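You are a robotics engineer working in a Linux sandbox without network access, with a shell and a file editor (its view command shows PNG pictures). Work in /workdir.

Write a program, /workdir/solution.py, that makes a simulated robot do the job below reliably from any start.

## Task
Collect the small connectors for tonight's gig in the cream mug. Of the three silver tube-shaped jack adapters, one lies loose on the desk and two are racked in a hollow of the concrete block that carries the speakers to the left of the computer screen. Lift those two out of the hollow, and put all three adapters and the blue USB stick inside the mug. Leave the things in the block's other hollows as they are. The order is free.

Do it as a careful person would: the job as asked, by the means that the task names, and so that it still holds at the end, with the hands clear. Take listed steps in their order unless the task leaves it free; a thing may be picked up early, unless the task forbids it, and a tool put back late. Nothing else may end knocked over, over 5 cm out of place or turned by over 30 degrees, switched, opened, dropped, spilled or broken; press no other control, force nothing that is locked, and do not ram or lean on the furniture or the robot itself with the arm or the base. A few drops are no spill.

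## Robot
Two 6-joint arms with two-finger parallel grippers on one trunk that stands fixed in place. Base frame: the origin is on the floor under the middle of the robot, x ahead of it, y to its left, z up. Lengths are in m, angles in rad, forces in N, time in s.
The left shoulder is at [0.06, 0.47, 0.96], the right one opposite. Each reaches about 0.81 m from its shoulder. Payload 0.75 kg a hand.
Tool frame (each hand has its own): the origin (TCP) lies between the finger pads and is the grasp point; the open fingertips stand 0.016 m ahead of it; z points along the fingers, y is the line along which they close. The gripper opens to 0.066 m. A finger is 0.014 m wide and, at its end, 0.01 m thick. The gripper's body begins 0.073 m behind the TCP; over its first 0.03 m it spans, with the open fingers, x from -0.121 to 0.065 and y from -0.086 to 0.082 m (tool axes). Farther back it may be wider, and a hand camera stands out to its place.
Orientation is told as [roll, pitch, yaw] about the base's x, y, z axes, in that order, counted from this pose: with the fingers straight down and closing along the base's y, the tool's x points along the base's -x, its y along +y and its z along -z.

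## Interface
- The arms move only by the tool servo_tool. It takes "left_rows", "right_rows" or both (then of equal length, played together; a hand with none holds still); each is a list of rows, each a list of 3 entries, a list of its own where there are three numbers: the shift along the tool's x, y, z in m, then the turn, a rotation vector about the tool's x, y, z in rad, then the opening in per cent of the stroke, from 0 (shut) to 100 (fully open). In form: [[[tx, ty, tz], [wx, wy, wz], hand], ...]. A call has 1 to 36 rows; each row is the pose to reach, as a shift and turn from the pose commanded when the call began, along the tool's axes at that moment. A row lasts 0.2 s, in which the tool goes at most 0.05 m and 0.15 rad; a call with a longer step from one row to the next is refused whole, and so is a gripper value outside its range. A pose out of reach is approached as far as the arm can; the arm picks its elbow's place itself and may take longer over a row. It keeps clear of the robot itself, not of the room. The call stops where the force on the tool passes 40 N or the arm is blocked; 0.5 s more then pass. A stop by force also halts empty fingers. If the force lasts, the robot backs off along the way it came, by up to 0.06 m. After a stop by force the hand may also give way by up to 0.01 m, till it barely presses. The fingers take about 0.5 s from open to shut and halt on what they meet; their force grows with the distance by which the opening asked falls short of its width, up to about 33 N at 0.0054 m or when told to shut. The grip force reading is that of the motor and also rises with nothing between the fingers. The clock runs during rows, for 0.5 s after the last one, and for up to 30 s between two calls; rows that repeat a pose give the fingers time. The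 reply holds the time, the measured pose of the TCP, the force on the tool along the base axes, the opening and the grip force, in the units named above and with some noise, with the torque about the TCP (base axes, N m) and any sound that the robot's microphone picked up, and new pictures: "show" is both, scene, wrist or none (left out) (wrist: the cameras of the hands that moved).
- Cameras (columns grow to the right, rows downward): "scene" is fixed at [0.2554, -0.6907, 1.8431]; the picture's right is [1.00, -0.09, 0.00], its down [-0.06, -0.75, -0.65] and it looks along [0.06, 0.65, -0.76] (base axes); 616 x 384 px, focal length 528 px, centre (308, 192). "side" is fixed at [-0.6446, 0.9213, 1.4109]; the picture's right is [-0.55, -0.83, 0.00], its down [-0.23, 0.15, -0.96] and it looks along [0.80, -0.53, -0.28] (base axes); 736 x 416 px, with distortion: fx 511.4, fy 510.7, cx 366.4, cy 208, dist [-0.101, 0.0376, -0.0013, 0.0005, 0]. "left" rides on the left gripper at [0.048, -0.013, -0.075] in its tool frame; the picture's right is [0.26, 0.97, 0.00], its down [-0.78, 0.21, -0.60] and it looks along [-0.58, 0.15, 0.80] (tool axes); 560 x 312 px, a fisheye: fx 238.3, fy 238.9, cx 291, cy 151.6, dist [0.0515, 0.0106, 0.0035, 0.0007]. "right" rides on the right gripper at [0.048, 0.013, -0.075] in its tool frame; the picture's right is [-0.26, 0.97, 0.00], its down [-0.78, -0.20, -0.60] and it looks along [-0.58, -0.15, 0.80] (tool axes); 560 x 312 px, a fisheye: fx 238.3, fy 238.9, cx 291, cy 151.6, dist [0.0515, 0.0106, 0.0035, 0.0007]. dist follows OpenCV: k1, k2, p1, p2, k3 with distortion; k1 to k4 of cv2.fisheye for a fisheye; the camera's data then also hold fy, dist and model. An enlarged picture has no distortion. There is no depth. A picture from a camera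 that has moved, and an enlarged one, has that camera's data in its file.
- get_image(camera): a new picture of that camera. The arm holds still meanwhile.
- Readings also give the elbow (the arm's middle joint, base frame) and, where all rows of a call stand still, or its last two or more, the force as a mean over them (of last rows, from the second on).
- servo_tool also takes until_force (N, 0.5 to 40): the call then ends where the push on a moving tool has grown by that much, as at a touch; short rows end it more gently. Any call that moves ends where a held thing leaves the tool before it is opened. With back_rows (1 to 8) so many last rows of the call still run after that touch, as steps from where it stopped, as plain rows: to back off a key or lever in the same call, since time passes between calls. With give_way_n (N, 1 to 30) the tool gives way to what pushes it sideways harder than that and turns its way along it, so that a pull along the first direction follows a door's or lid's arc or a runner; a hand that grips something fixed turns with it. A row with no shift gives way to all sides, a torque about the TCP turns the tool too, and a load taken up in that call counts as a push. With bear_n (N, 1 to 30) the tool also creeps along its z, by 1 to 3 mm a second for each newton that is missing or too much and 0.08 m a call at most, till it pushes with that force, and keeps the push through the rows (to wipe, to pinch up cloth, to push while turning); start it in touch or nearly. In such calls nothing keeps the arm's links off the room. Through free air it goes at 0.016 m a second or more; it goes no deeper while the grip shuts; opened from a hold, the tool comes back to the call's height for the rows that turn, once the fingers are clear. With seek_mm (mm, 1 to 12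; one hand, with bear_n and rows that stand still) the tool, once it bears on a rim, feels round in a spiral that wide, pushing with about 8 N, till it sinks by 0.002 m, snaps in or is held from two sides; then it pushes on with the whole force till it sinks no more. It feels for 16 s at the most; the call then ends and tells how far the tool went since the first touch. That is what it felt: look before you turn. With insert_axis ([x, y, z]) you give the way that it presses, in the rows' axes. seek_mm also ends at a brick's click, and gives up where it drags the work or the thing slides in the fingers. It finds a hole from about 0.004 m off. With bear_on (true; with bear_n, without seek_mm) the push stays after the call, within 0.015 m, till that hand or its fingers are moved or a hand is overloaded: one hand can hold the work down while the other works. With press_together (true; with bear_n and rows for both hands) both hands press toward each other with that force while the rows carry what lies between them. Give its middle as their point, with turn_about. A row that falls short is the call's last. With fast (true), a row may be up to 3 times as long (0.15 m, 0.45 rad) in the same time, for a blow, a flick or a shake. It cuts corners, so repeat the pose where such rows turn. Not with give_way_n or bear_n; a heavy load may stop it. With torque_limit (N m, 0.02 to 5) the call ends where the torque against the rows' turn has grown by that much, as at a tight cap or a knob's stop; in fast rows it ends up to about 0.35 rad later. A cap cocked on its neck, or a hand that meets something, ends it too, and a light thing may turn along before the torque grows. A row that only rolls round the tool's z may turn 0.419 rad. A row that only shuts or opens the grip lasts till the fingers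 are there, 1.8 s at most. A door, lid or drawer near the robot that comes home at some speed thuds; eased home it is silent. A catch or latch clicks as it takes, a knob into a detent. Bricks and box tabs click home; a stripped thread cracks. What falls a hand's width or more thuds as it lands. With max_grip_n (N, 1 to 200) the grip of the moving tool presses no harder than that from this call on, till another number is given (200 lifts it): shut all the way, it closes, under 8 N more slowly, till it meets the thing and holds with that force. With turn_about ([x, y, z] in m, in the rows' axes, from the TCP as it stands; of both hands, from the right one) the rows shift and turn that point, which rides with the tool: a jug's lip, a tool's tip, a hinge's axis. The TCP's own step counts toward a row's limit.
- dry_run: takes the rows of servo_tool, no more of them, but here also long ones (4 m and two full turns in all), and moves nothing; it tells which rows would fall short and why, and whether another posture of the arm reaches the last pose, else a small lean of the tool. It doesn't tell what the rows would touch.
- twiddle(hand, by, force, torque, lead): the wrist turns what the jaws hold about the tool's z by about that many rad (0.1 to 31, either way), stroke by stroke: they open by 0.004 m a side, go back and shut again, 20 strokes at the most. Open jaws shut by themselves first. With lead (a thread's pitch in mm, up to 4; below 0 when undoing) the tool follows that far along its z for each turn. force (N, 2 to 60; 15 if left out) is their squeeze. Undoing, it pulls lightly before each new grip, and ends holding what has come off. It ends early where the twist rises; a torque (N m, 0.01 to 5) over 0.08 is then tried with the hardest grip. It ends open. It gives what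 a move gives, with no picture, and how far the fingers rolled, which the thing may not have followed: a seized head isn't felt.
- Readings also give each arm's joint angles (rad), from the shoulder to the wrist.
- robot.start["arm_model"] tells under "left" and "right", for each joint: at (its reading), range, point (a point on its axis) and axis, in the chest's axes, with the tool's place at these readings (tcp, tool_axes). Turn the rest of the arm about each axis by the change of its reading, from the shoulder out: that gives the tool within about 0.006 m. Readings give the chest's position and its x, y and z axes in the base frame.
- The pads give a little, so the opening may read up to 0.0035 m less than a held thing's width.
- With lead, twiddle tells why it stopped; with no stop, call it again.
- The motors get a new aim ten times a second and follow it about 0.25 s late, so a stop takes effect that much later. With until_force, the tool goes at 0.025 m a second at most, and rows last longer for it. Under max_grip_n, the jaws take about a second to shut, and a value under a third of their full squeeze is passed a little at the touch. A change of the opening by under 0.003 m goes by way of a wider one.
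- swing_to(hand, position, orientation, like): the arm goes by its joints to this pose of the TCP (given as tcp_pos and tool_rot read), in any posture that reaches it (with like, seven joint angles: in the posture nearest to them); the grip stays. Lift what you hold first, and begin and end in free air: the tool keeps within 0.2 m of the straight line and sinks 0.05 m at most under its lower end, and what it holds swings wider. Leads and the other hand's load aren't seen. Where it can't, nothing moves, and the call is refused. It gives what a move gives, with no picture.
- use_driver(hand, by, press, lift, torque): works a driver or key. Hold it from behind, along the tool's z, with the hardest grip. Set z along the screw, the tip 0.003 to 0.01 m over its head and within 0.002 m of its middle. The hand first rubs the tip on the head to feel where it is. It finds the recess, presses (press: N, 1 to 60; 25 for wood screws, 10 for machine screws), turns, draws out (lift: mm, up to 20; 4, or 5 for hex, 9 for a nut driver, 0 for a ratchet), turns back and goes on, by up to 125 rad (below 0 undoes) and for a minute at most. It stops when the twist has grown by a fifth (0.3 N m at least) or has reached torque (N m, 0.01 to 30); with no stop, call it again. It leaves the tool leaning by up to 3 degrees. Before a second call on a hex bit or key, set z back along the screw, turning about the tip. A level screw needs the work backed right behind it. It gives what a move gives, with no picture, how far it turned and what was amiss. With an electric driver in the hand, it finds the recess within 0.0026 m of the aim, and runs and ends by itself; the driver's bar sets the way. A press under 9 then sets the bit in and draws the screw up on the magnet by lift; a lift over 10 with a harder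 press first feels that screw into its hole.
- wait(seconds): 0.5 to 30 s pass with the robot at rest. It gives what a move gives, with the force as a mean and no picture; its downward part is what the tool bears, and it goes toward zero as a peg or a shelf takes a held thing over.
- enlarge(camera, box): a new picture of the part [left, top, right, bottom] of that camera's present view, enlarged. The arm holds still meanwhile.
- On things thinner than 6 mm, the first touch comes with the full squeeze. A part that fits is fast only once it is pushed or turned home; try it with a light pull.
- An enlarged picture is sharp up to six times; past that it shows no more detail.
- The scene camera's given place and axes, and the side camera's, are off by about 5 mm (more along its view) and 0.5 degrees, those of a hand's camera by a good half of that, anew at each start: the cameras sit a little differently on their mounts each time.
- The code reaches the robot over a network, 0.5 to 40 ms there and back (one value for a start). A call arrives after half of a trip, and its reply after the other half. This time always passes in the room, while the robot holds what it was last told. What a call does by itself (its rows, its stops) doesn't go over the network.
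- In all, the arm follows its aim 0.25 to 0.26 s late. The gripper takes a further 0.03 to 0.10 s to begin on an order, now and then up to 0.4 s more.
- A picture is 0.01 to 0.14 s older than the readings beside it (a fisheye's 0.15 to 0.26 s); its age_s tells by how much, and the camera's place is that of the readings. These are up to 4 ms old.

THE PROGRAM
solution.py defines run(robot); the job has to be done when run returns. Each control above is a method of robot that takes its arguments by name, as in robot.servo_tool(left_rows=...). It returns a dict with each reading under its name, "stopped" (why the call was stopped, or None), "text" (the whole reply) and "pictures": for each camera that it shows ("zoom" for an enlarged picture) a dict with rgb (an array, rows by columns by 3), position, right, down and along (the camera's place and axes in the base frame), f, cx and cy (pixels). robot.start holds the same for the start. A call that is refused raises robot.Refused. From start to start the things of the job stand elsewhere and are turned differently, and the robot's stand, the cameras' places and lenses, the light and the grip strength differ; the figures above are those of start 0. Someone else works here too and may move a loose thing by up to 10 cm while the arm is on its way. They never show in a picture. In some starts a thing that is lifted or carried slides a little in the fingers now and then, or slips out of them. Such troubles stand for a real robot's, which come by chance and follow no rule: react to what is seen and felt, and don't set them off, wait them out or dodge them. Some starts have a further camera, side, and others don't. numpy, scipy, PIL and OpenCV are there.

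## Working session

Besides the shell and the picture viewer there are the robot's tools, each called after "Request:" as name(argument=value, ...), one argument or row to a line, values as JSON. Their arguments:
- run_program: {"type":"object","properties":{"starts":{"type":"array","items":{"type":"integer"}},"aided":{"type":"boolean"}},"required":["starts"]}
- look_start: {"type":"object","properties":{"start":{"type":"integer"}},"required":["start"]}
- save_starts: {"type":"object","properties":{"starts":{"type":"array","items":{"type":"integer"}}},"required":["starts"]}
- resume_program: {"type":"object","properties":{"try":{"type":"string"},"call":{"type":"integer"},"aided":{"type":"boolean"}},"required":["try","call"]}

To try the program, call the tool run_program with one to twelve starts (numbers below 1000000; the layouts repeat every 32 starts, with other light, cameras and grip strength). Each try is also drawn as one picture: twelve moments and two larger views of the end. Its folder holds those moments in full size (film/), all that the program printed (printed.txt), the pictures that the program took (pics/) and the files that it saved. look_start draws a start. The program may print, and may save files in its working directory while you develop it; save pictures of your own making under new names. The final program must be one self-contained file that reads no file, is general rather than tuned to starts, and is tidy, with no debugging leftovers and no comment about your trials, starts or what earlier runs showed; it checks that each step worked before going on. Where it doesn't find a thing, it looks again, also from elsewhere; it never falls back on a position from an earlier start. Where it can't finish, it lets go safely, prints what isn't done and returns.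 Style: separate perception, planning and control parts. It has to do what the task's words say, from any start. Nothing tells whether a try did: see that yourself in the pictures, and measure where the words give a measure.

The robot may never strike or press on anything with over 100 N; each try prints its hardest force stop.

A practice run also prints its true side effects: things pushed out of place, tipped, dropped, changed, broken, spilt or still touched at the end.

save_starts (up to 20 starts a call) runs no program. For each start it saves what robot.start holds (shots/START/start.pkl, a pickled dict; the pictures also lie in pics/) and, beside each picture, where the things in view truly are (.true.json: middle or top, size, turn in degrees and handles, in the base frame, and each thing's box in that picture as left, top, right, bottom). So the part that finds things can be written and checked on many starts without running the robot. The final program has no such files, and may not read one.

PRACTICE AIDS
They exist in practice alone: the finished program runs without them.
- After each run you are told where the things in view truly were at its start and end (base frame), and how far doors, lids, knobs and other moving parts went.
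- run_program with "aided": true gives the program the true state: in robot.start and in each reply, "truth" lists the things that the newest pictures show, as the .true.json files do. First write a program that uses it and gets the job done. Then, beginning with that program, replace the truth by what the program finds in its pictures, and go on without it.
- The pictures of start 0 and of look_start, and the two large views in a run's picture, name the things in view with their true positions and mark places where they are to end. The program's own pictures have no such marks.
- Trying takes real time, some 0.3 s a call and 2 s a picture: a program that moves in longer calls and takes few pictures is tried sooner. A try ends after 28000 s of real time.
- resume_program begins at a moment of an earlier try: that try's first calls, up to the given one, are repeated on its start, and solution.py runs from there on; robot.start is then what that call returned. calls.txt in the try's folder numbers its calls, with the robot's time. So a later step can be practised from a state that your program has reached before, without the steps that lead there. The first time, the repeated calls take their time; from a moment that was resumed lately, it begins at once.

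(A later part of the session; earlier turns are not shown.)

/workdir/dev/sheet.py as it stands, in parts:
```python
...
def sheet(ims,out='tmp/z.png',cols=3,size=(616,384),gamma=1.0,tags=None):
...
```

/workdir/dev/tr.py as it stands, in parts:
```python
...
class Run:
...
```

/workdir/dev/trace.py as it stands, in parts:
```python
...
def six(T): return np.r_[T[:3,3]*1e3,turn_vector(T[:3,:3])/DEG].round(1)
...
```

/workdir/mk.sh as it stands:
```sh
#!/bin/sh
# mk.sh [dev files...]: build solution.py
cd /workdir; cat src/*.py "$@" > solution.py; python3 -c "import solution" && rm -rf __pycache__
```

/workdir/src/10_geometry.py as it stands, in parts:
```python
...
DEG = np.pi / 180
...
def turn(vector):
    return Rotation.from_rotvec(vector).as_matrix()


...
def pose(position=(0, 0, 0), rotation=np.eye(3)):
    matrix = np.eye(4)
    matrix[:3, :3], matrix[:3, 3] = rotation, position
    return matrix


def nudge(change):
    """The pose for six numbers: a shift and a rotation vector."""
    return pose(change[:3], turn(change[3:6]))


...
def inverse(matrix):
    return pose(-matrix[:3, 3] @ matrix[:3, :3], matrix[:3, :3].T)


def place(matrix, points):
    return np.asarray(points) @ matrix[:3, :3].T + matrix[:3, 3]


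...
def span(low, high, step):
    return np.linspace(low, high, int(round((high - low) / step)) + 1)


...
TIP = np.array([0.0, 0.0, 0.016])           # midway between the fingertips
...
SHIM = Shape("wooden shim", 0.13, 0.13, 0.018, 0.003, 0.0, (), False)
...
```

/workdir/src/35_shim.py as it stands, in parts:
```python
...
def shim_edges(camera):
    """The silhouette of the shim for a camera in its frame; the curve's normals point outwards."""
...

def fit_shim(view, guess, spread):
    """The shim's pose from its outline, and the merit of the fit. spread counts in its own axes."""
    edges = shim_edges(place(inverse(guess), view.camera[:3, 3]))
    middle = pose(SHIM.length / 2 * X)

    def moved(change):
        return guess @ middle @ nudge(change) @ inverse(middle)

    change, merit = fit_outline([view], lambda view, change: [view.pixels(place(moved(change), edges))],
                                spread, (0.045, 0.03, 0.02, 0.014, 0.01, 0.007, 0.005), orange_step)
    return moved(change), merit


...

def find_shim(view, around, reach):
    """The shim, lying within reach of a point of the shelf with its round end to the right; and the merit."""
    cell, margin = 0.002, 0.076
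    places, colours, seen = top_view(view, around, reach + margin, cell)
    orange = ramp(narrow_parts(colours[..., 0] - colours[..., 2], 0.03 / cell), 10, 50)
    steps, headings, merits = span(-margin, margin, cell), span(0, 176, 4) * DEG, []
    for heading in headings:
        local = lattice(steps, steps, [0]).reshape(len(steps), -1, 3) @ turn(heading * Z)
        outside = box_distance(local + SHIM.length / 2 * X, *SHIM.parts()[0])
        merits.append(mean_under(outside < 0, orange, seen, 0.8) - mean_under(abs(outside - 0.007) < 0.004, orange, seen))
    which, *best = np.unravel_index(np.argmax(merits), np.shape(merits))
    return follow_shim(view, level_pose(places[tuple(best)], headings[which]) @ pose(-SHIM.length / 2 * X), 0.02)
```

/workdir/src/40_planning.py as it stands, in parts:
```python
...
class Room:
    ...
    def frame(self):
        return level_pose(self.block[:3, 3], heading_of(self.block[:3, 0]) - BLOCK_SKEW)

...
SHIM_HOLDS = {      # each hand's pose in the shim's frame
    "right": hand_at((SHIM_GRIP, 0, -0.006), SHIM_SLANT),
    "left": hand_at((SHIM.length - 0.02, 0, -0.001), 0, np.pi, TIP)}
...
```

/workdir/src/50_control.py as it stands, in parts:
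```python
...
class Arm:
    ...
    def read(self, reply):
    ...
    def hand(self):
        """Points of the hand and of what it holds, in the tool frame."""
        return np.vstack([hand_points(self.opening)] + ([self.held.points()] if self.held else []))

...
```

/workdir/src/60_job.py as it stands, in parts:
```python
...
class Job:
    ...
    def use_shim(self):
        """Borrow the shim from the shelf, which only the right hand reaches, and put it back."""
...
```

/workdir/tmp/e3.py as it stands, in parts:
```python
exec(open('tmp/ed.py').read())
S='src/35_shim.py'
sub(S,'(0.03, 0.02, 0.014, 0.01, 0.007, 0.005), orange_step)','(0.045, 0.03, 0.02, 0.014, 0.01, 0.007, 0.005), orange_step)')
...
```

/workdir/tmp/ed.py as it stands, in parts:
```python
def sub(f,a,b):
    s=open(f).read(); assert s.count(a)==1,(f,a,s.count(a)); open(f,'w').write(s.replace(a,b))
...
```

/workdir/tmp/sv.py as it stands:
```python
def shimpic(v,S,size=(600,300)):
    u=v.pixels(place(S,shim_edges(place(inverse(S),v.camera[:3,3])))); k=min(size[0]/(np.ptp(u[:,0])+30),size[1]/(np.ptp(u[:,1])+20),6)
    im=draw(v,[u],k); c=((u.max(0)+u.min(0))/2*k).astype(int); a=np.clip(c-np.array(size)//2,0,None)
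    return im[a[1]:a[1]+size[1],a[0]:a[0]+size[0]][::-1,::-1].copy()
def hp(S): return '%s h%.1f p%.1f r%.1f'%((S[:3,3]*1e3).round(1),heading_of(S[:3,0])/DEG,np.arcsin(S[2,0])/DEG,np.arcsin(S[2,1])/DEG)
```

```bash
cd /workdir; cat tmp/sv.py; cat dev/tr.py; cat dev/mklab.py; cat dev/trace.py; cat dev/peek.py; cat tmp/ed.py; ls runs/053*/ runs/053*/pics | head -80
```

```text
def shimpic(v,S,size=(600,300)):
    u=v.pixels(place(S,shim_edges(place(inverse(S),v.camera[:3,3])))); k=min(size[0]/(np.ptp(u[:,0])+30),size[1]/(np.ptp(u[:,1])+20),6)
    im=draw(v,[u],k); c=((u.max(0)+u.min(0))/2*k).astype(int); a=np.clip(c-np.array(size)//2,0,None)
    return im[a[1]:a[1]+size[1],a[0]:a[0]+size[0]][::-1,::-1].copy()
def hp(S): return '%s h%.1f p%.1f r%.1f'%((S[:3,3]*1e3).round(1),heading_of(S[:3,0])/DEG,np.arcsin(S[2,0])/DEG,np.arcsin(S[2,1])/DEG)
exec(open('/workdir/dev/load.py').read())
SHAPES={True:STICK,False:ADAPTER,**{x.name:x for x in(STICK,ADAPTER,SHIM)}}
class Run:
    def __init__(s,run):
        s.dir=sorted(glob.glob(f'/workdir/runs/{run}*'))[0]; d=pickle.load(open(s.dir+'/data.pkl','rb')); s.pics=d['pics']; s.log=d['log']
    def __getitem__(s,i):
        p=s.pics[i]; h=p['held'] and Item(SHAPES[p['held'][0]],p['held'][1])
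        v=View(dict(p,rgb=cv2.imdecode(p['rgb'],1)),p['hand'],p['opening'],p['mount'],h); v.p=p; v.block=p['block']; v.mug=p['mug']; return v
    def calls(s,a,b,frame=np.eye(4),point=HEEL,side='left'):
        for i in range(a,b+1):
            n,r=s.log[i-1]
            if 'left_tcp_pos' not in r: continue
            T=inverse(frame)@readpose(r,side)
            print(i,n[:5],'t%.1f'%r['time'],(place(T,point)*1e3).round(1),hd(T),np.round(r[side+'_force']),'op %.1f g %.0f'%(r[side+'_opening']*1e3,r[side+'_gripper_force']))
def hd(T):
    z=T[:3,2]; y=T[:3,1]; h=heading_of(np.cross(y,Z)); f=np.array([np.cos(h),np.sin(h),0])
    return 'h%.0f d%.0f l%.0f'%(h/DEG,np.arctan2(-z[2],z@f)/DEG,np.arcsin(y[2])/DEG)
# mklab.py RUN PIC script.py : builds solution.py that restores the state of that picture and runs lab(job)
import sys,os
exec(open('/workdir/dev/tr.py').read())
R=Run(sys.argv[1]); p=R.pics[int(sys.argv[2])]
L=lambda a:None if a is None else np.round(a,6).tolist()
s=f'''
def run(robot):
    global SPY,JOB
    SPY=Spy(robot); JOB=job=Job(SPY)
    job.eyes.mount=np.array({L(p['mount'])}); job.room=Room(np.array({L(p['block'])}))
    mug={L(p['mug'])}
    if mug: job.room.mug=np.array(mug); job.mug_known=True
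    held={(SHAPES[p['held'][0]].name,L(p['held'][1])) if p['held'] else None}
    if held: job.arm.held=Item([x for x in(STICK,ADAPTER,SHIM) if x.name==held[0]][0],np.array(held[1])); job.arm.grip=0.0
    try: lab(job)
    finally:
        open('trace.txt','w').write('\\n'.join(LOG)+'\\n'); pickle.dump(dict(pics=SPY.pics,log=SPY.log),open('data.pkl','wb'))
'''
open('/workdir/tmp/labrun.py','w').write(s)
os.system(f'/workdir/mk.sh dev/trace.py {sys.argv[3]} tmp/labrun.py')
print('picture was call',p['call'],R.dir)


import pickle,time as _time
np.set_printoptions(precision=3,suppress=True,linewidth=170)
def six(T): return np.r_[T[:3,3]*1e3,turn_vector(T[:3,:3])/DEG].round(1)
LOG=[]; CAP=700
def say(*a): LOG.append(('%d '%len(SPY.log))+' '.join(map(str,a)))
class Spy:
    def __init__(s,robot):
        s.r=robot; s.start=robot.start; s.Refused=robot.Refused; s.pics=[]; s.log=[]; s.rd=robot.start; s.now=[t for t in robot.start.get('truth',[]) if t['name'] in('jack adapter','usb stick','mug')]
    def __getattr__(s,name):
        f=getattr(s.r,name)
        def g(**k):
            if len(s.log)>CAP: raise SystemExit('cap')
            r=f(**k); rest={a:b for a,b in r.items() if a not in('pictures','text')}
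            if 'truth' in rest: s.now=rest['truth']=[t for t in rest['truth'] if t['name'] in('jack adapter','usb stick','mug','wooden shim','leather pick pouch')]
            s.log.append((name,rest))
            if "left_tcp_pos" in rest: s.rd=rest
            if r.get('stopped'): say('STOP',r['stopped'],r['text'][:0])
            if 'sound' in r['text'] or 'hear' in r['text']: say('SOUND',[l for l in r['text'].split('\n') if 'sound' in l or 'hear' in l])
            for c,p in (r.get('pictures') or {}).items():
                E=JOB.helper if k.get('camera')=='right' or c=='right' else JOB.eyes
                s.pics.append(dict(p,rgb=cv2.imencode('.png',np.asarray(p['rgb']))[1],call=len(s.log),truth=s.now,hand=E.arm.tool,opening=E.arm.opening,mount=E.mount,side=E.arm.side,
                   held=E.arm.held and (E.arm.held.shape.name,E.arm.held.pose),block=JOB.room and JOB.room.block,mug=JOB.room and JOB.room.mug,tag=STACK[-1] if STACK else ''))
            return r
        return g
STACK=[]
def _wrap(name,show):
    f=globals()[name]
    def g(*a,**k):
        t=_time.process_time(); r=f(*a,**k); say(' ',name,'p%d'%(len(SPY.pics)-1),show(r,*a),'%.1fs'%(_time.process_time()-t)); return r
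    globals()[name]=g
def mm(p): return (np.asarray(p)*1e3).round(1)
def hd(T):
    z=T[:3,2]; y=T[:3,1]; h=heading_of(np.cross(y,Z)); f=np.array([np.cos(h),np.sin(h),0])
    return 'h%.0f d%.0f l%.0f'%(h/DEG,np.arctan2(-z[2],z@f)/DEG,np.arcsin(y[2])/DEG)
def truth(): return ' '.join('%s%s y%d t%d'%(t['name'][0],mm(t['centre']).round().astype(int),t['yaw'],t['tilt']) for t in SPY.now)
_wrap('find_mount',lambda r,*a:(six(r[0]),round(r[1],2)))
_wrap('find_block',lambda r,*a:(six(r[0]) if r[0] is not None else None,round(r[1],2)))
_wrap('find_mug',lambda r,*a:(mm(r[0][:3,3]) if r[0] is not None else None,round(float(r[1]),2)))
_wrap('with_handle',lambda r,*a:'%.0f'%(heading_of(r[:3,0])/DEG))
_wrap('find_barrel_faces',lambda r,*a:' '.join('%.2f%s'%(m,mm(p)) for m,p in r)+' '+truth())
_wrap('find_again',lambda r,*a:'%.2f%s h%.0f'%(r[0],mm(r[1].middle()),heading_of(r[1].pose[:3,0])/DEG) if r[1] else None)
_fc=find_connectors
_wrap('find_connectors',lambda r,*a:' '.join('%.2f%s h%.0f'%(m,mm(c.middle()),heading_of(c.pose[:3,0])/DEG) for m,c in r if m>.15))
_wrap('plan_desk_grasp',lambda r,*a:'%s tip %s op %.0f gap %.0f'%(hd(r.tool),mm(place(r.tool,TIP)),r.opening*1e3,r.gap*1e3))
_wrap('plan_barrel_grasp',lambda r,*a:r and '%s heel %s op %.0f gap %.1f'%(hd(r.tool),mm(place(r.tool,HEEL)),r.opening*1e3,r.gap*1e3))
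_wrap('plan_stroke',lambda r,room,held,*a:[(hd(T),mm(place(T,held.at(0))),'slope %.1f'%(np.arcsin((T@held.pose)[2,0])/DEG)) for T in r])
def hp(S): return '%s h%.1f p%.1f r%.1f'%(mm(S[:3,3]),heading_of(S[:3,0])/DEG,np.arcsin(S[2,0])/DEG,np.arcsin(S[2,1])/DEG)
_wrap('find_shim',lambda r,*a:'%s %.2f'%(hp(r[0]),r[1]))
_wrap('plan_shim_grasp',lambda r,S:[(hd(T),mm(place(T,HEEL)),round(stretch(S@T),2)) for T in r])
_wrap('plan_shim_return',lambda r,*a:hp(r))
_wrap('plan_release',lambda r,room,hand,held,*a:'%s mid %s'%(hd(r),mm(place(r,held.middle()))))
_fc2=find_connectors
def find_connectors(*a,**k): return (_fc if len(a)>5 else _fc2)(*a,**k)
def _method(cls,name,show=None):
    f=getattr(cls,name)
    def g(self,*a,**k):
        if not show: say(name,*[x.name for x in a if isinstance(x,Shape)]); STACK.append(name)
        try: r=f(self,*a,**k)
        except Exception as e:
            if not hasattr(e,'said'): e.said=1; say('EXC in',name,repr(e))
            raise
        finally:
            if not show: STACK.pop()
        if show: say(' ',name,'p%d'%(len(SPY.pics)-1),show(self,r,*a))
        return r
    setattr(cls,name,g)
for _n in('calibrate','locate_block','fetch_racked','fetch_loose','deliver','take_barrel','take_shim','pass_shim','lay_shim_back','pull_forward','search','look_into_hollow','put_down'): _method(Job,_n)
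_method(Job,'steer',lambda s,r,T,*a:'heel %s miss %s F %s'%(mm(place(s.in_block_frame(),HEEL)),mm(place(s.in_block_frame(),HEEL)-place(T,HEEL)),np.round(SPY.rd['left_force'])))
_method(Job,'grip',lambda s,r,*a:'op %.1f held %s %s'%(s.arm.opening*1e3,six(s.arm.held.pose),truth()))
_method(Job,'sight_mug',lambda s,r,*a:'mug %s held mid %s %s'%(mm(s.room.mug[:3,3]),mm(place(s.arm.tool,s.arm.held.middle())-s.room.mug[:3,3]),truth()))
_method(Arm,'touch_down',lambda s,r,*a:'%.1f F %s'%(r*1e3,np.round(SPY.rd[s.side+'_force'])))
_method(Job,'sight_shim',lambda s,r,e,*a:'%s | in hand %s'%(hp(r),six(inverse(r)@e.arm.tool@inverse(SHIM_HOLDS[e.arm.side]))))
_method(Job,'grip_shim',lambda s,r,a:'op %.1f %s'%(a.opening*1e3,truth()))
def run(robot):
    global SPY,JOB
    SPY=Spy(robot); JOB=Job(SPY)
    try: JOB.run()
    finally:
        open('trace.txt','w').write('\n'.join(LOG)+'\n'); pickle.dump(dict(pics=SPY.pics,log=SPY.log),open('data.pkl','wb'))
        print('calls',len(SPY.log),'pics',len(SPY.pics),'cpu',round(_time.process_time()))
def peek(job,eyes=None):
    eyes=eyes or job.helper; s=eyes.arm.side
    r=job.robot.servo_tool(**{s+'_rows':[[[0,0,0],[0,0,0],eyes.arm.grip]]},show="wrist"); eyes.arm.read(r)
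    say('truth p%d'%(len(SPY.pics)-1),truth(),'op %.1f'%(eyes.arm.opening*1e3),mm(place(eyes.arm.tool,HEEL)),r[s+'_force'])
def peeking(job,arm,*names):
    for n in names:
        def g(*a,f=getattr(arm,n),**k):
            r=f(*a,**k); peek(job,job.helper if arm.side=='right' else job.eyes); return r
        setattr(arm,n,g)
def sub(f,a,b):
    s=open(f).read(); assert s.count(a)==1,(f,a,s.count(a)); open(f,'w').write(s.replace(a,b))
J='src/60_job.py'; P='src/40_planning.py'; C='src/50_control.py'; D='src/30_desk.py'; G='src/10_geometry.py'; B='src/25_block.py'; V='src/20_camera.py'; T='dev/trace.py'
runs/053_start226/:
calls.txt
data.pkl
film
film.png
pics
printed.txt
solution.py
trace.txt

runs/053_start226/pics:
213_left.json
213_left.png
217_left.json
217_left.png
218_zoom.json
218_zoom.png
220_left.json
220_left.png
221_zoom.json
221_zoom.png
223_left.json
223_left.png
224_zoom.json
224_zoom.png
225_left.json
225_left.png
226_zoom.json
226_zoom.png
228_left.json
228_left.png
233_left.json
233_left.png
237_left.json
237_left.png
241_left.json
241_left.png
246_left.json
246_left.png
250_left.json
250_left.png
252_left.json
252_left.png
254_left.json
254_left.png
256_left.json
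256_left.png
262_left.json
262_left.png
263_zoom.json
263_zoom.png
265_left.json
265_left.png
266_zoom.json
266_zoom.png
268_left.json
268_left.png
269_zoom.json
269_zoom.png
```

```bash
cd /workdir; cat dev/t.sh dev/w.sh dev/events.py dev/show.py
```

```text
#!/bin/sh
# t.sh RUN_START from to: trace lines, shortened
sed -e 's/STOP stopped in \(row [0-9]*\).*limit at \([0-9]*\) N.*/STOP \1 \2N/' -e "s/Setback('stopped in.*/stop/" -e 's/array(//g; s/np.float64//g; s/  */ /g; s/\[ /[/g' $(ls -d /workdir/runs/$1 /workdir/runs/$1* 2>/dev/null | head -1)/trace.txt | awk -v a=${2:-0} -v b=${3:-99999} '$1>=a && $1<=b' | cut -c1-${4:-150}
#!/bin/sh
# trace with the shim's truth only
dev/t.sh $1 ${2:-0} ${3:-9999} 400 | sed 's/j\[[^]]* 8[0-9][0-9]\] y[-0-9]* t[0-9]* *//g; s/[mul]\[[^]]*\] y[-0-9]* t[0-9]* *//g' | cut -c1-${4:-200}
"""events.py RUN...: moves of the things while not held, setbacks, max true state at the end"""
import sys,glob,pickle,numpy as np,re
for pat in sys.argv[1:]:
  for d in sorted(glob.glob('/workdir/runs/'+pat+'*')):
    try: log=pickle.load(open(d+'/data.pkl','rb'))['log']
    except Exception as e: print(d,e); continue
    tr=open(d+'/trace.txt').read().split('\n'); ev=[]; prev=None
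    for i,(n,r) in enumerate(log):
        if 'truth' not in r: continue
        now=[(t['name'][0],np.array(t['centre'])) for t in r['truth']]
        if prev:
            for k,c in now:
                old=[p for q,p in prev if q==k]
                gone=[p for p in old if not any(q==k and np.linalg.norm(p-x)<.004 for q,x in now)]
                if old and min(np.linalg.norm(c-p) for p in old)>.006 and gone:
                    p=min(gone,key=lambda p:np.linalg.norm(c-p))
                    if abs(c[2]-p[2])<.003 and (c[2]<.808 or k=='m' or abs(c[2]-1)<.001): ev.append('%d:%s%s>%s'%(i+1,k,(p*1e3).astype(int)[:2],((c-p)*1e3).round().astype(int)[:2]))
        prev=now if not prev else now+[(q,p) for q,p in prev if q!='j' and not any(q==k for k,_ in now)]
    mug=[c for k,c in prev if k=='m'][0]
    last=[r['truth'] for n,r in log if 'truth' in r and sum(t['name']!='mug' for t in r['truth'])==4]
    ok=last and ''.join(t['name'][0] if np.linalg.norm(np.array(t['centre'])[:2]-mug[:2])<.05 and .809<t['centre'][2]<.9 else '!' for t in last[-1] if t['name']!='mug')
    print(d.split('/')[-1],'in:',ok,'moves:',*ev,'|',*[re.sub(r"EXC in (\w+) Setback\('(the )?",'',l)[:45] for l in tr if 'EXC' in l or 'STOP' in l or 'SOUND' in l])
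# show.py RUN "list" [cols w h]: pictures of a run, upright
exec(open('/workdir/dev/tr.py').read())
R=Run(sys.argv[1]); ix=eval(sys.argv[2]) if len(sys.argv)>2 else range(len(R.pics)); a=list(map(int,sys.argv[3:]))+[3,500,300][len(sys.argv[3:]):]
sheet([img(R[i])[::-1,::-1].copy() for i in ix],cols=a[0],size=tuple(a[1:]),tags=list(ix))
```

```bash
cd /workdir
./mk.sh; cat dev/load.py; dev/w.sh 053 0 999 220; cat runs/053*/calls.txt | tail -70 | cut -c1-100 | awk 'NR%6==0'
```

```text
import glob,pickle,sys,time,json
sys.path.insert(0,'/workdir/dev'); from sheet import sheet
for _f in sorted(glob.glob('/workdir/src/*.py')): exec(compile(open(_f).read(),_f,'exec'))
np.set_printoptions(precision=4,suppress=True,linewidth=170)
def oldview(p,mount=np.eye(4)): return View(p,pose(p['tcp'],p['R']),p['open'],mount)
def readpose(r,side='left'): return pose(r[side+'_tcp_pos'],Rotation.from_euler('xyz',r[side+'_tool_rot']).as_matrix()@FINGERS_DOWN)
def six(T): return np.r_[T[:3,3]*1e3,turn_vector(T[:3,:3])/DEG].round(1)
def draw(v,curves,k=2,col=(0,255,0),im=None,gamma=1,r=1):
    if im is None: im=cv2.resize((255*(v.rgb/255)**gamma).astype(np.uint8),None,fx=k,fy=k,interpolation=cv2.INTER_CUBIC)
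    for u in np.vstack(curves):
        if np.all(abs(u)<1e4): cv2.circle(im,tuple(np.round((u+.5)*k-.5).astype(int).tolist()),r,col,-1)
    return im
def load(run):
    d=pickle.load(open(glob.glob(f'/workdir/runs/{run}*/data.pkl')[0],'rb')); V=[]
    for p in d['pics']:
        v=View(p,readpose(p['reply']),p['reply']['left_opening'],d['mount']) if p['cam']=='left' else View(p)
        v.tag=p['tag']; v.pic=p; v.zoom=p.get('model') is None; v.truth=p['reply'].get('truth',[]); V.append(v)
    return d,V
def img(v): return v.rgb.astype(np.uint8)
def trueblock(c): return level_pose(np.array([.743,.219,.994])+c+turn(28*DEG*Z)@[-.13,.1069,0],28*DEG)
def truefaces(truth,B0):
    o=[]
    for t in truth:
        if t['name']=='jack adapter' and t['centre'][2]>.95:
            a=np.radians(t['yaw']+90); o.append(np.r_[place(inverse(B0),np.array(t['centre'])-.024*np.array([np.cos(a),np.sin(a),0]))[:2]*1e3,t['yaw']+62].round(1))
    return o
2 pull_forward
2 look_into_hollow
15 find_barrel_faces p6 0.67[82. -2.3 5.2] 0.27[83.2 3.9 7. ] 0.25[119.4 -0.6 6.9] j[722 352 1000] y-56 t90 w[544 260 1038] y28 t19 1.6s
15 plan_barrel_grasp p6 None 0.5s
17 sight_shim p8 [608.4 294.5 1022.9] h-150.3 p14.1 r-1.1 | in hand [5. 1.4 -2.6 0.2 -3.5 -1.1]
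17 plan_barrel_grasp p8 h0 d18 l0 heel [22. -2.3 3.8] op 24 gap 3.0 0.4s
17 plan_stroke p8 [('h0 d12 l0', [114.2, -2.3, 18.1]), 'slope 8.5'), ('h0 d15 l0', [114.3, -2.3, 8.1]), 'slope 11.5'), ('h0 d15 l0', [38.3, -2.3, 6.1]), 'slope 11.5')] 1.0s
27 steer p11 heel [-125.7 -1.7 33.5] miss [0.9 -0.2 1.6] F [-4. 2. -2.]
35 steer p13 heel [-39.3 -4.7 32.5] miss [1.3 -0.9 0.6] F [-1. 3. -4.]
41 steer p15 heel [0.1 -4.5 32.3] miss [0.4 -0.7 0.4] F [-3. 2. -4.]
43 truth p16 j[722 352 1000] y-56 t90 w[667 318 1022] y28 t14 op 16.7 [632.7 297.4 1027.6] [1.7, -3.3, -7.4]
45 truth p17 j[660 320 1000] y-58 t90 w[601 287 1019] y28 t11 op 16.7 [566.9 265. 1022.6] [14.9, -10.6, -2.3]
46 look_into_hollow
57 find_barrel_faces p23 0.66[11.9 -1.2 6.3] 0.26[57.3 1. 6.9] 0.23[42.9 5.9 6. ] j[660 320 1000] y-57 t90 w[541 259 1037] y28 t20 2.3s
57 plan_barrel_grasp p23 h0 d18 l0 heel [23.9 -1.2 3.8] op 24 gap 3.0 0.6s
165 280.9 s servo_tool
171 290.0 s servo_tool
177 303.8 s get_image
183 310.2 s get_image
189 314.6 s enlarge
195 323.4 s get_image
201 334.7 s servo_tool
207 341.1 s get_image
213 349.1 s get_image
219 360.6 s servo_tool
225 367.5 s get_image
```

```bash
cd /workdir; cat > tmp/a.py <<'EOF'
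exec(open('dev/tr.py').read()); exec(open('tmp/sv.py').read())
R=Run('053')
for i in range(len(R.pics)):
    v=R[i]; print(i,v.p['call'],v.model,v.rgb.shape, v.p['held'] and six(v.p['held'][1]), [(t['centre'],t['tilt']) for t in v.p['truth'] if t['name']=='wooden shim'][:1])
EOF
python3 tmp/a.py; python3 dev/show.py 053 "[0,5,7,8,11,13]" 3 560 312
```

```text
0 5 fisheye (312, 560, 3) [  -1.     0.   126.   127.3   -0.  -127.3] [([0.475, 0.22, 1.058], 24)]
1 8 fisheye (312, 560, 3) [  -1.     0.   126.   127.3   -0.  -127.3] [([0.523, 0.291, 1.047], 19)]
2 9 None (560, 560, 3) [  -1.     0.   126.   127.3   -0.  -127.3] [([0.523, 0.291, 1.047], 19)]
3 11 fisheye (312, 560, 3) [  -1.     0.   126.   127.3   -0.  -127.3] [([0.555, 0.224, 1.045], 19)]
4 12 None (560, 560, 3) [  -1.     0.   126.   127.3   -0.  -127.3] [([0.555, 0.224, 1.045], 19)]
5 14 fisheye (312, 560, 3) [  -1.     0.   126.   127.3   -0.  -127.3] [([0.544, 0.26, 1.038], 19)]
6 15 None (560, 560, 3) [  -1.     0.   126.   127.3   -0.  -127.3] [([0.544, 0.26, 1.038], 19)]
7 16 fisheye (312, 560, 3) [  -1.     0.   126.   127.3   -0.  -127.3] [([0.544, 0.26, 1.038], 19)]
8 17 None (560, 560, 3) [  -1.     0.   126.   127.3   -0.  -127.3] [([0.544, 0.26, 1.038], 19)]
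9 19 fisheye (312, 560, 3) [  -3.9    1.5  130.8  130.4   -1.1 -122.7] [([0.553, 0.263, 1.023], 11)]
10 23 fisheye (312, 560, 3) [  -3.9    1.5  130.8  130.4   -1.1 -122.7] [([0.554, 0.26, 1.026], 11)]
11 27 fisheye (312, 560, 3) [  -3.9    1.5  130.8  130.4   -1.1 -122.7] [([0.554, 0.261, 1.025], 11)]
12 31 fisheye (312, 560, 3) [  -3.9    1.5  130.8  130.4   -1.1 -122.7] [([0.631, 0.299, 1.028], 11)]
13 35 fisheye (312, 560, 3) [  -3.9    1.5  130.8  130.4   -1.1 -122.7] [([0.632, 0.299, 1.025], 11)]
14 39 fisheye (312, 560, 3) [  -3.9    1.5  130.8  130.4   -1.1 -122.7] [([0.665, 0.32, 1.027], 11)]
15 41 fisheye (312, 560, 3) [  -3.9    1.5  130.8  130.4   -1.1 -122.7] [([0.666, 0.318, 1.025], 11)]
16 43 fisheye (312, 560, 3) [  -3.9    1.5  130.8  130.4   -1.1 -122.7] [([0.667, 0.318, 1.022], 14)]
17 45 fisheye (312, 560, 3) [  -3.9    1.5  130.8  130.4   -1.1 -122.7] [([0.601, 0.287, 1.019], 11)]
18 50 fisheye (312, 560, 3) [  -3.9    1.5  130.8  130.4   -1.1 -122.7] [([0.521, 0.287, 1.044], 20)]
19 51 None (560, 560, 3) [  -3.9    1.5  130.8  130.4   -1.1 -122.7] [([0.521, 0.287, 1.044], 20)]
20 53 fisheye (312, 560, 3) [  -3.9    1.5  130.8  130.4   -1.1 -122.7] [([0.559, 0.227, 1.044], 20)]
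21 54 None (560, 560, 3) [  -3.9    1.5  130.8  130.4   -1.1 -122.7] [([0.559, 0.227, 1.044], 20)]
22 56 fisheye (312, 560, 3) [  -3.9    1.5  130.8  130.4   -1.1 -122.7] [([0.541, 0.259, 1.037], 20)]
23 57 None (560, 560, 3) [  -3.9    1.5  130.8  130.4   -1.1 -122.7] [([0.541, 0.259, 1.037], 20)]
```

View /workdir/tmp/z.png

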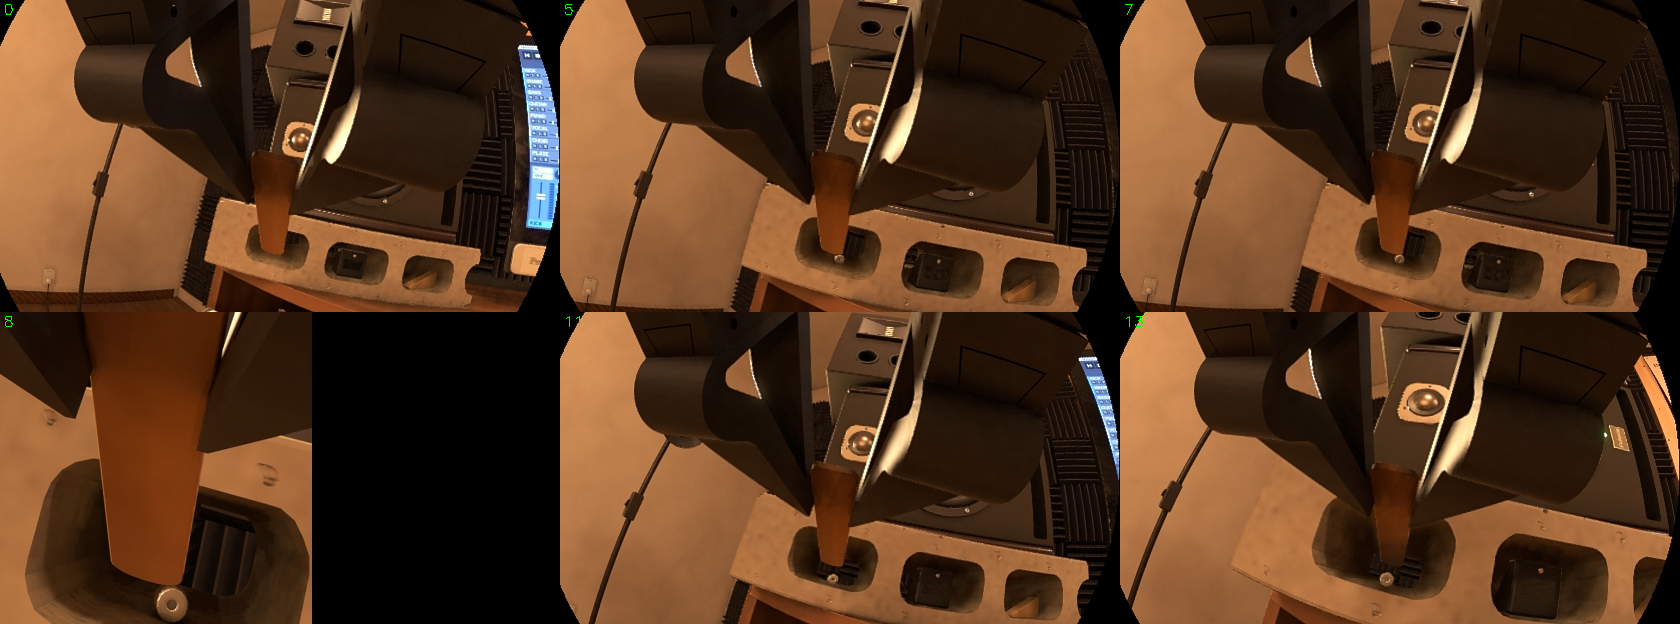

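```bash
cd /workdir; cat > tmp/e.py <<'EOF'
exec(open('tmp/ed.py').read())
S='src/35_shim.py'
sub(S,'''def fit_shim(view, guess, spread):
    """The shim's pose from its outline, and the merit of the fit. spread counts in its own axes."""
    edges = shim_edges(place(inverse(guess), view.camera[:3, 3]))
    middle = pose(SHIM.length / 2 * X)

    def moved(change):
        return guess @ middle @ nudge(change) @ inverse(middle)
''','''def fit_shim(view, guess, spread, pivot=SHIM.length / 2 * X):
    """The shim's pose from its outline, and the merit of the fit. spread and pivot count in its own frame."""
    edges = shim_edges(place(inverse(guess), view.camera[:3, 3]))

    def moved(change):
        return guess @ pose(pivot) @ nudge(change) @ pose(-pivot)
''')
sub(S,'''def find_shim(view, around, reach):''','''def fit_held_shim(view, guess):
    """The pose of the shim in the fingers, where it can pivot but hardly slide; and the merit of the fit."""
    pivot = place(inverse(guess) @ view.hand, TIP / 2)
    trials = [guess @ pose(pivot, turn(pitch * Y)) @ pose(-pivot) for pitch in span(-12, 12, 3) * DEG]
    return max((fit_shim(view, trial, [0.001, 0.001, 0.0007, 0.01, 0.05, 0.01], pivot) for trial in trials),
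               key=lambda fit: fit[1])


def find_shim(view, around, reach):''')
EOF
python3 tmp/e.py; cat > tmp/a.py <<'EOF'
exec(open('dev/tr.py').read()); exec(open('tmp/sv.py').read())
R=Run('053'); ims=[]
H=inverse(SHIM_HOLDS['left'])
for i in (0,1,2,3,5,6,7,8,11,13,15,16,17,18,22,23):
    v=R[i]; v.held=None; t=time.time()
    S,m=fit_held_shim(v,v.hand@H)
    h=inverse(v.hand)@S
    print(i,'%.2f'%m,'tip in hand',(h[:3,3]*1e3).round(1),hp(S),[(t['tilt']) for t in v.p['truth'] if t['name']=='wooden shim'][:1],'%.2fs'%(time.time()-t))
    ims.append(shimpic(v,S,(300,400)))
sheet(ims,cols=8,size=(200,270))
EOF
python3 tmp/a.py
```

```text
0 0.62 tip in hand [ -2.8   0.6 125.8] [ 533.7  250.7 1037. ] h-151.6 p22.3 r-1.3 [24] 0.28s
1 0.37 tip in hand [ -2.7   0.1 126. ] [ 583.9  322.6 1033.1] h-151.3 p16.8 r-1.3 [19] 0.27s
2 0.50 tip in hand [ -2.7   0.3 126. ] [ 583.8  322.7 1033.1] h-151.2 p16.8 r-1.3 [19] 0.33s
3 0.56 tip in hand [ -2.2   0.9 126.1] [ 614.8  255.8 1030.1] h-151.4 p17.0 r-1.3 [19] 0.28s
5 0.73 tip in hand [ -2.6   0.7 125.6] [ 604.1  291.2 1023.2] h-151.3 p16.9 r-0.7 [19] 0.28s
6 0.90 tip in hand [ -2.7   0.7 125.8] [ 604.2  291.3 1023.3] h-151.4 p16.6 r-0.6 [19] 0.33s
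7 0.67 tip in hand [ -2.6   0.8 125.8] [ 604.1  291.4 1023.2] h-151.3 p16.9 r-0.7 [19] 0.28s
8 0.87 tip in hand [ -2.6   0.9 125.8] [ 604.1  291.5 1023.2] h-151.3 p16.6 r-0.6 [19] 0.35s
11 0.76 tip in hand [ -2.4   0.5 126.2] [ 617.3  291.3 1020.4] h-152.0 p8.8 r-0.3 [11] 0.28s
13 0.64 tip in hand [ -2.7   0.5 126.2] [ 694.4  330.2 1020.8] h-151.8 p8.5 r-0.7 [11] 0.28s
15 0.47 tip in hand [ -2.7   0.4 126. ] [ 728.8  349.2 1019.8] h-151.5 p9.0 r-1.1 [11] 0.29s
16 0.56 tip in hand [  0.8   0.1 126.1] [ 728.7  348.9 1009.5] h-151.9 p13.3 r-0.6 [14] 0.29s
17 0.74 tip in hand [ -5.4   0.4 126. ] [ 663.7  317.8 1011.1] h-151.3 p10.2 r-0.7 [11] 0.28s
18 0.40 tip in hand [ -0.    0.2 126.1] [ 581.3  318.  1028.5] h-151.6 p18.3 r-1.1 [20] 0.29s
22 0.75 tip in hand [  0.6   0.7 125.9] [ 601.4  290.7 1021. ] h-151.4 p18.1 r-0.8 [20] 0.29s
23 0.89 tip in hand [  0.4   0.8 125.7] [ 601.3  290.8 1021.3] h-151.5 p18.0 r-0.7 [20] 0.35s
```

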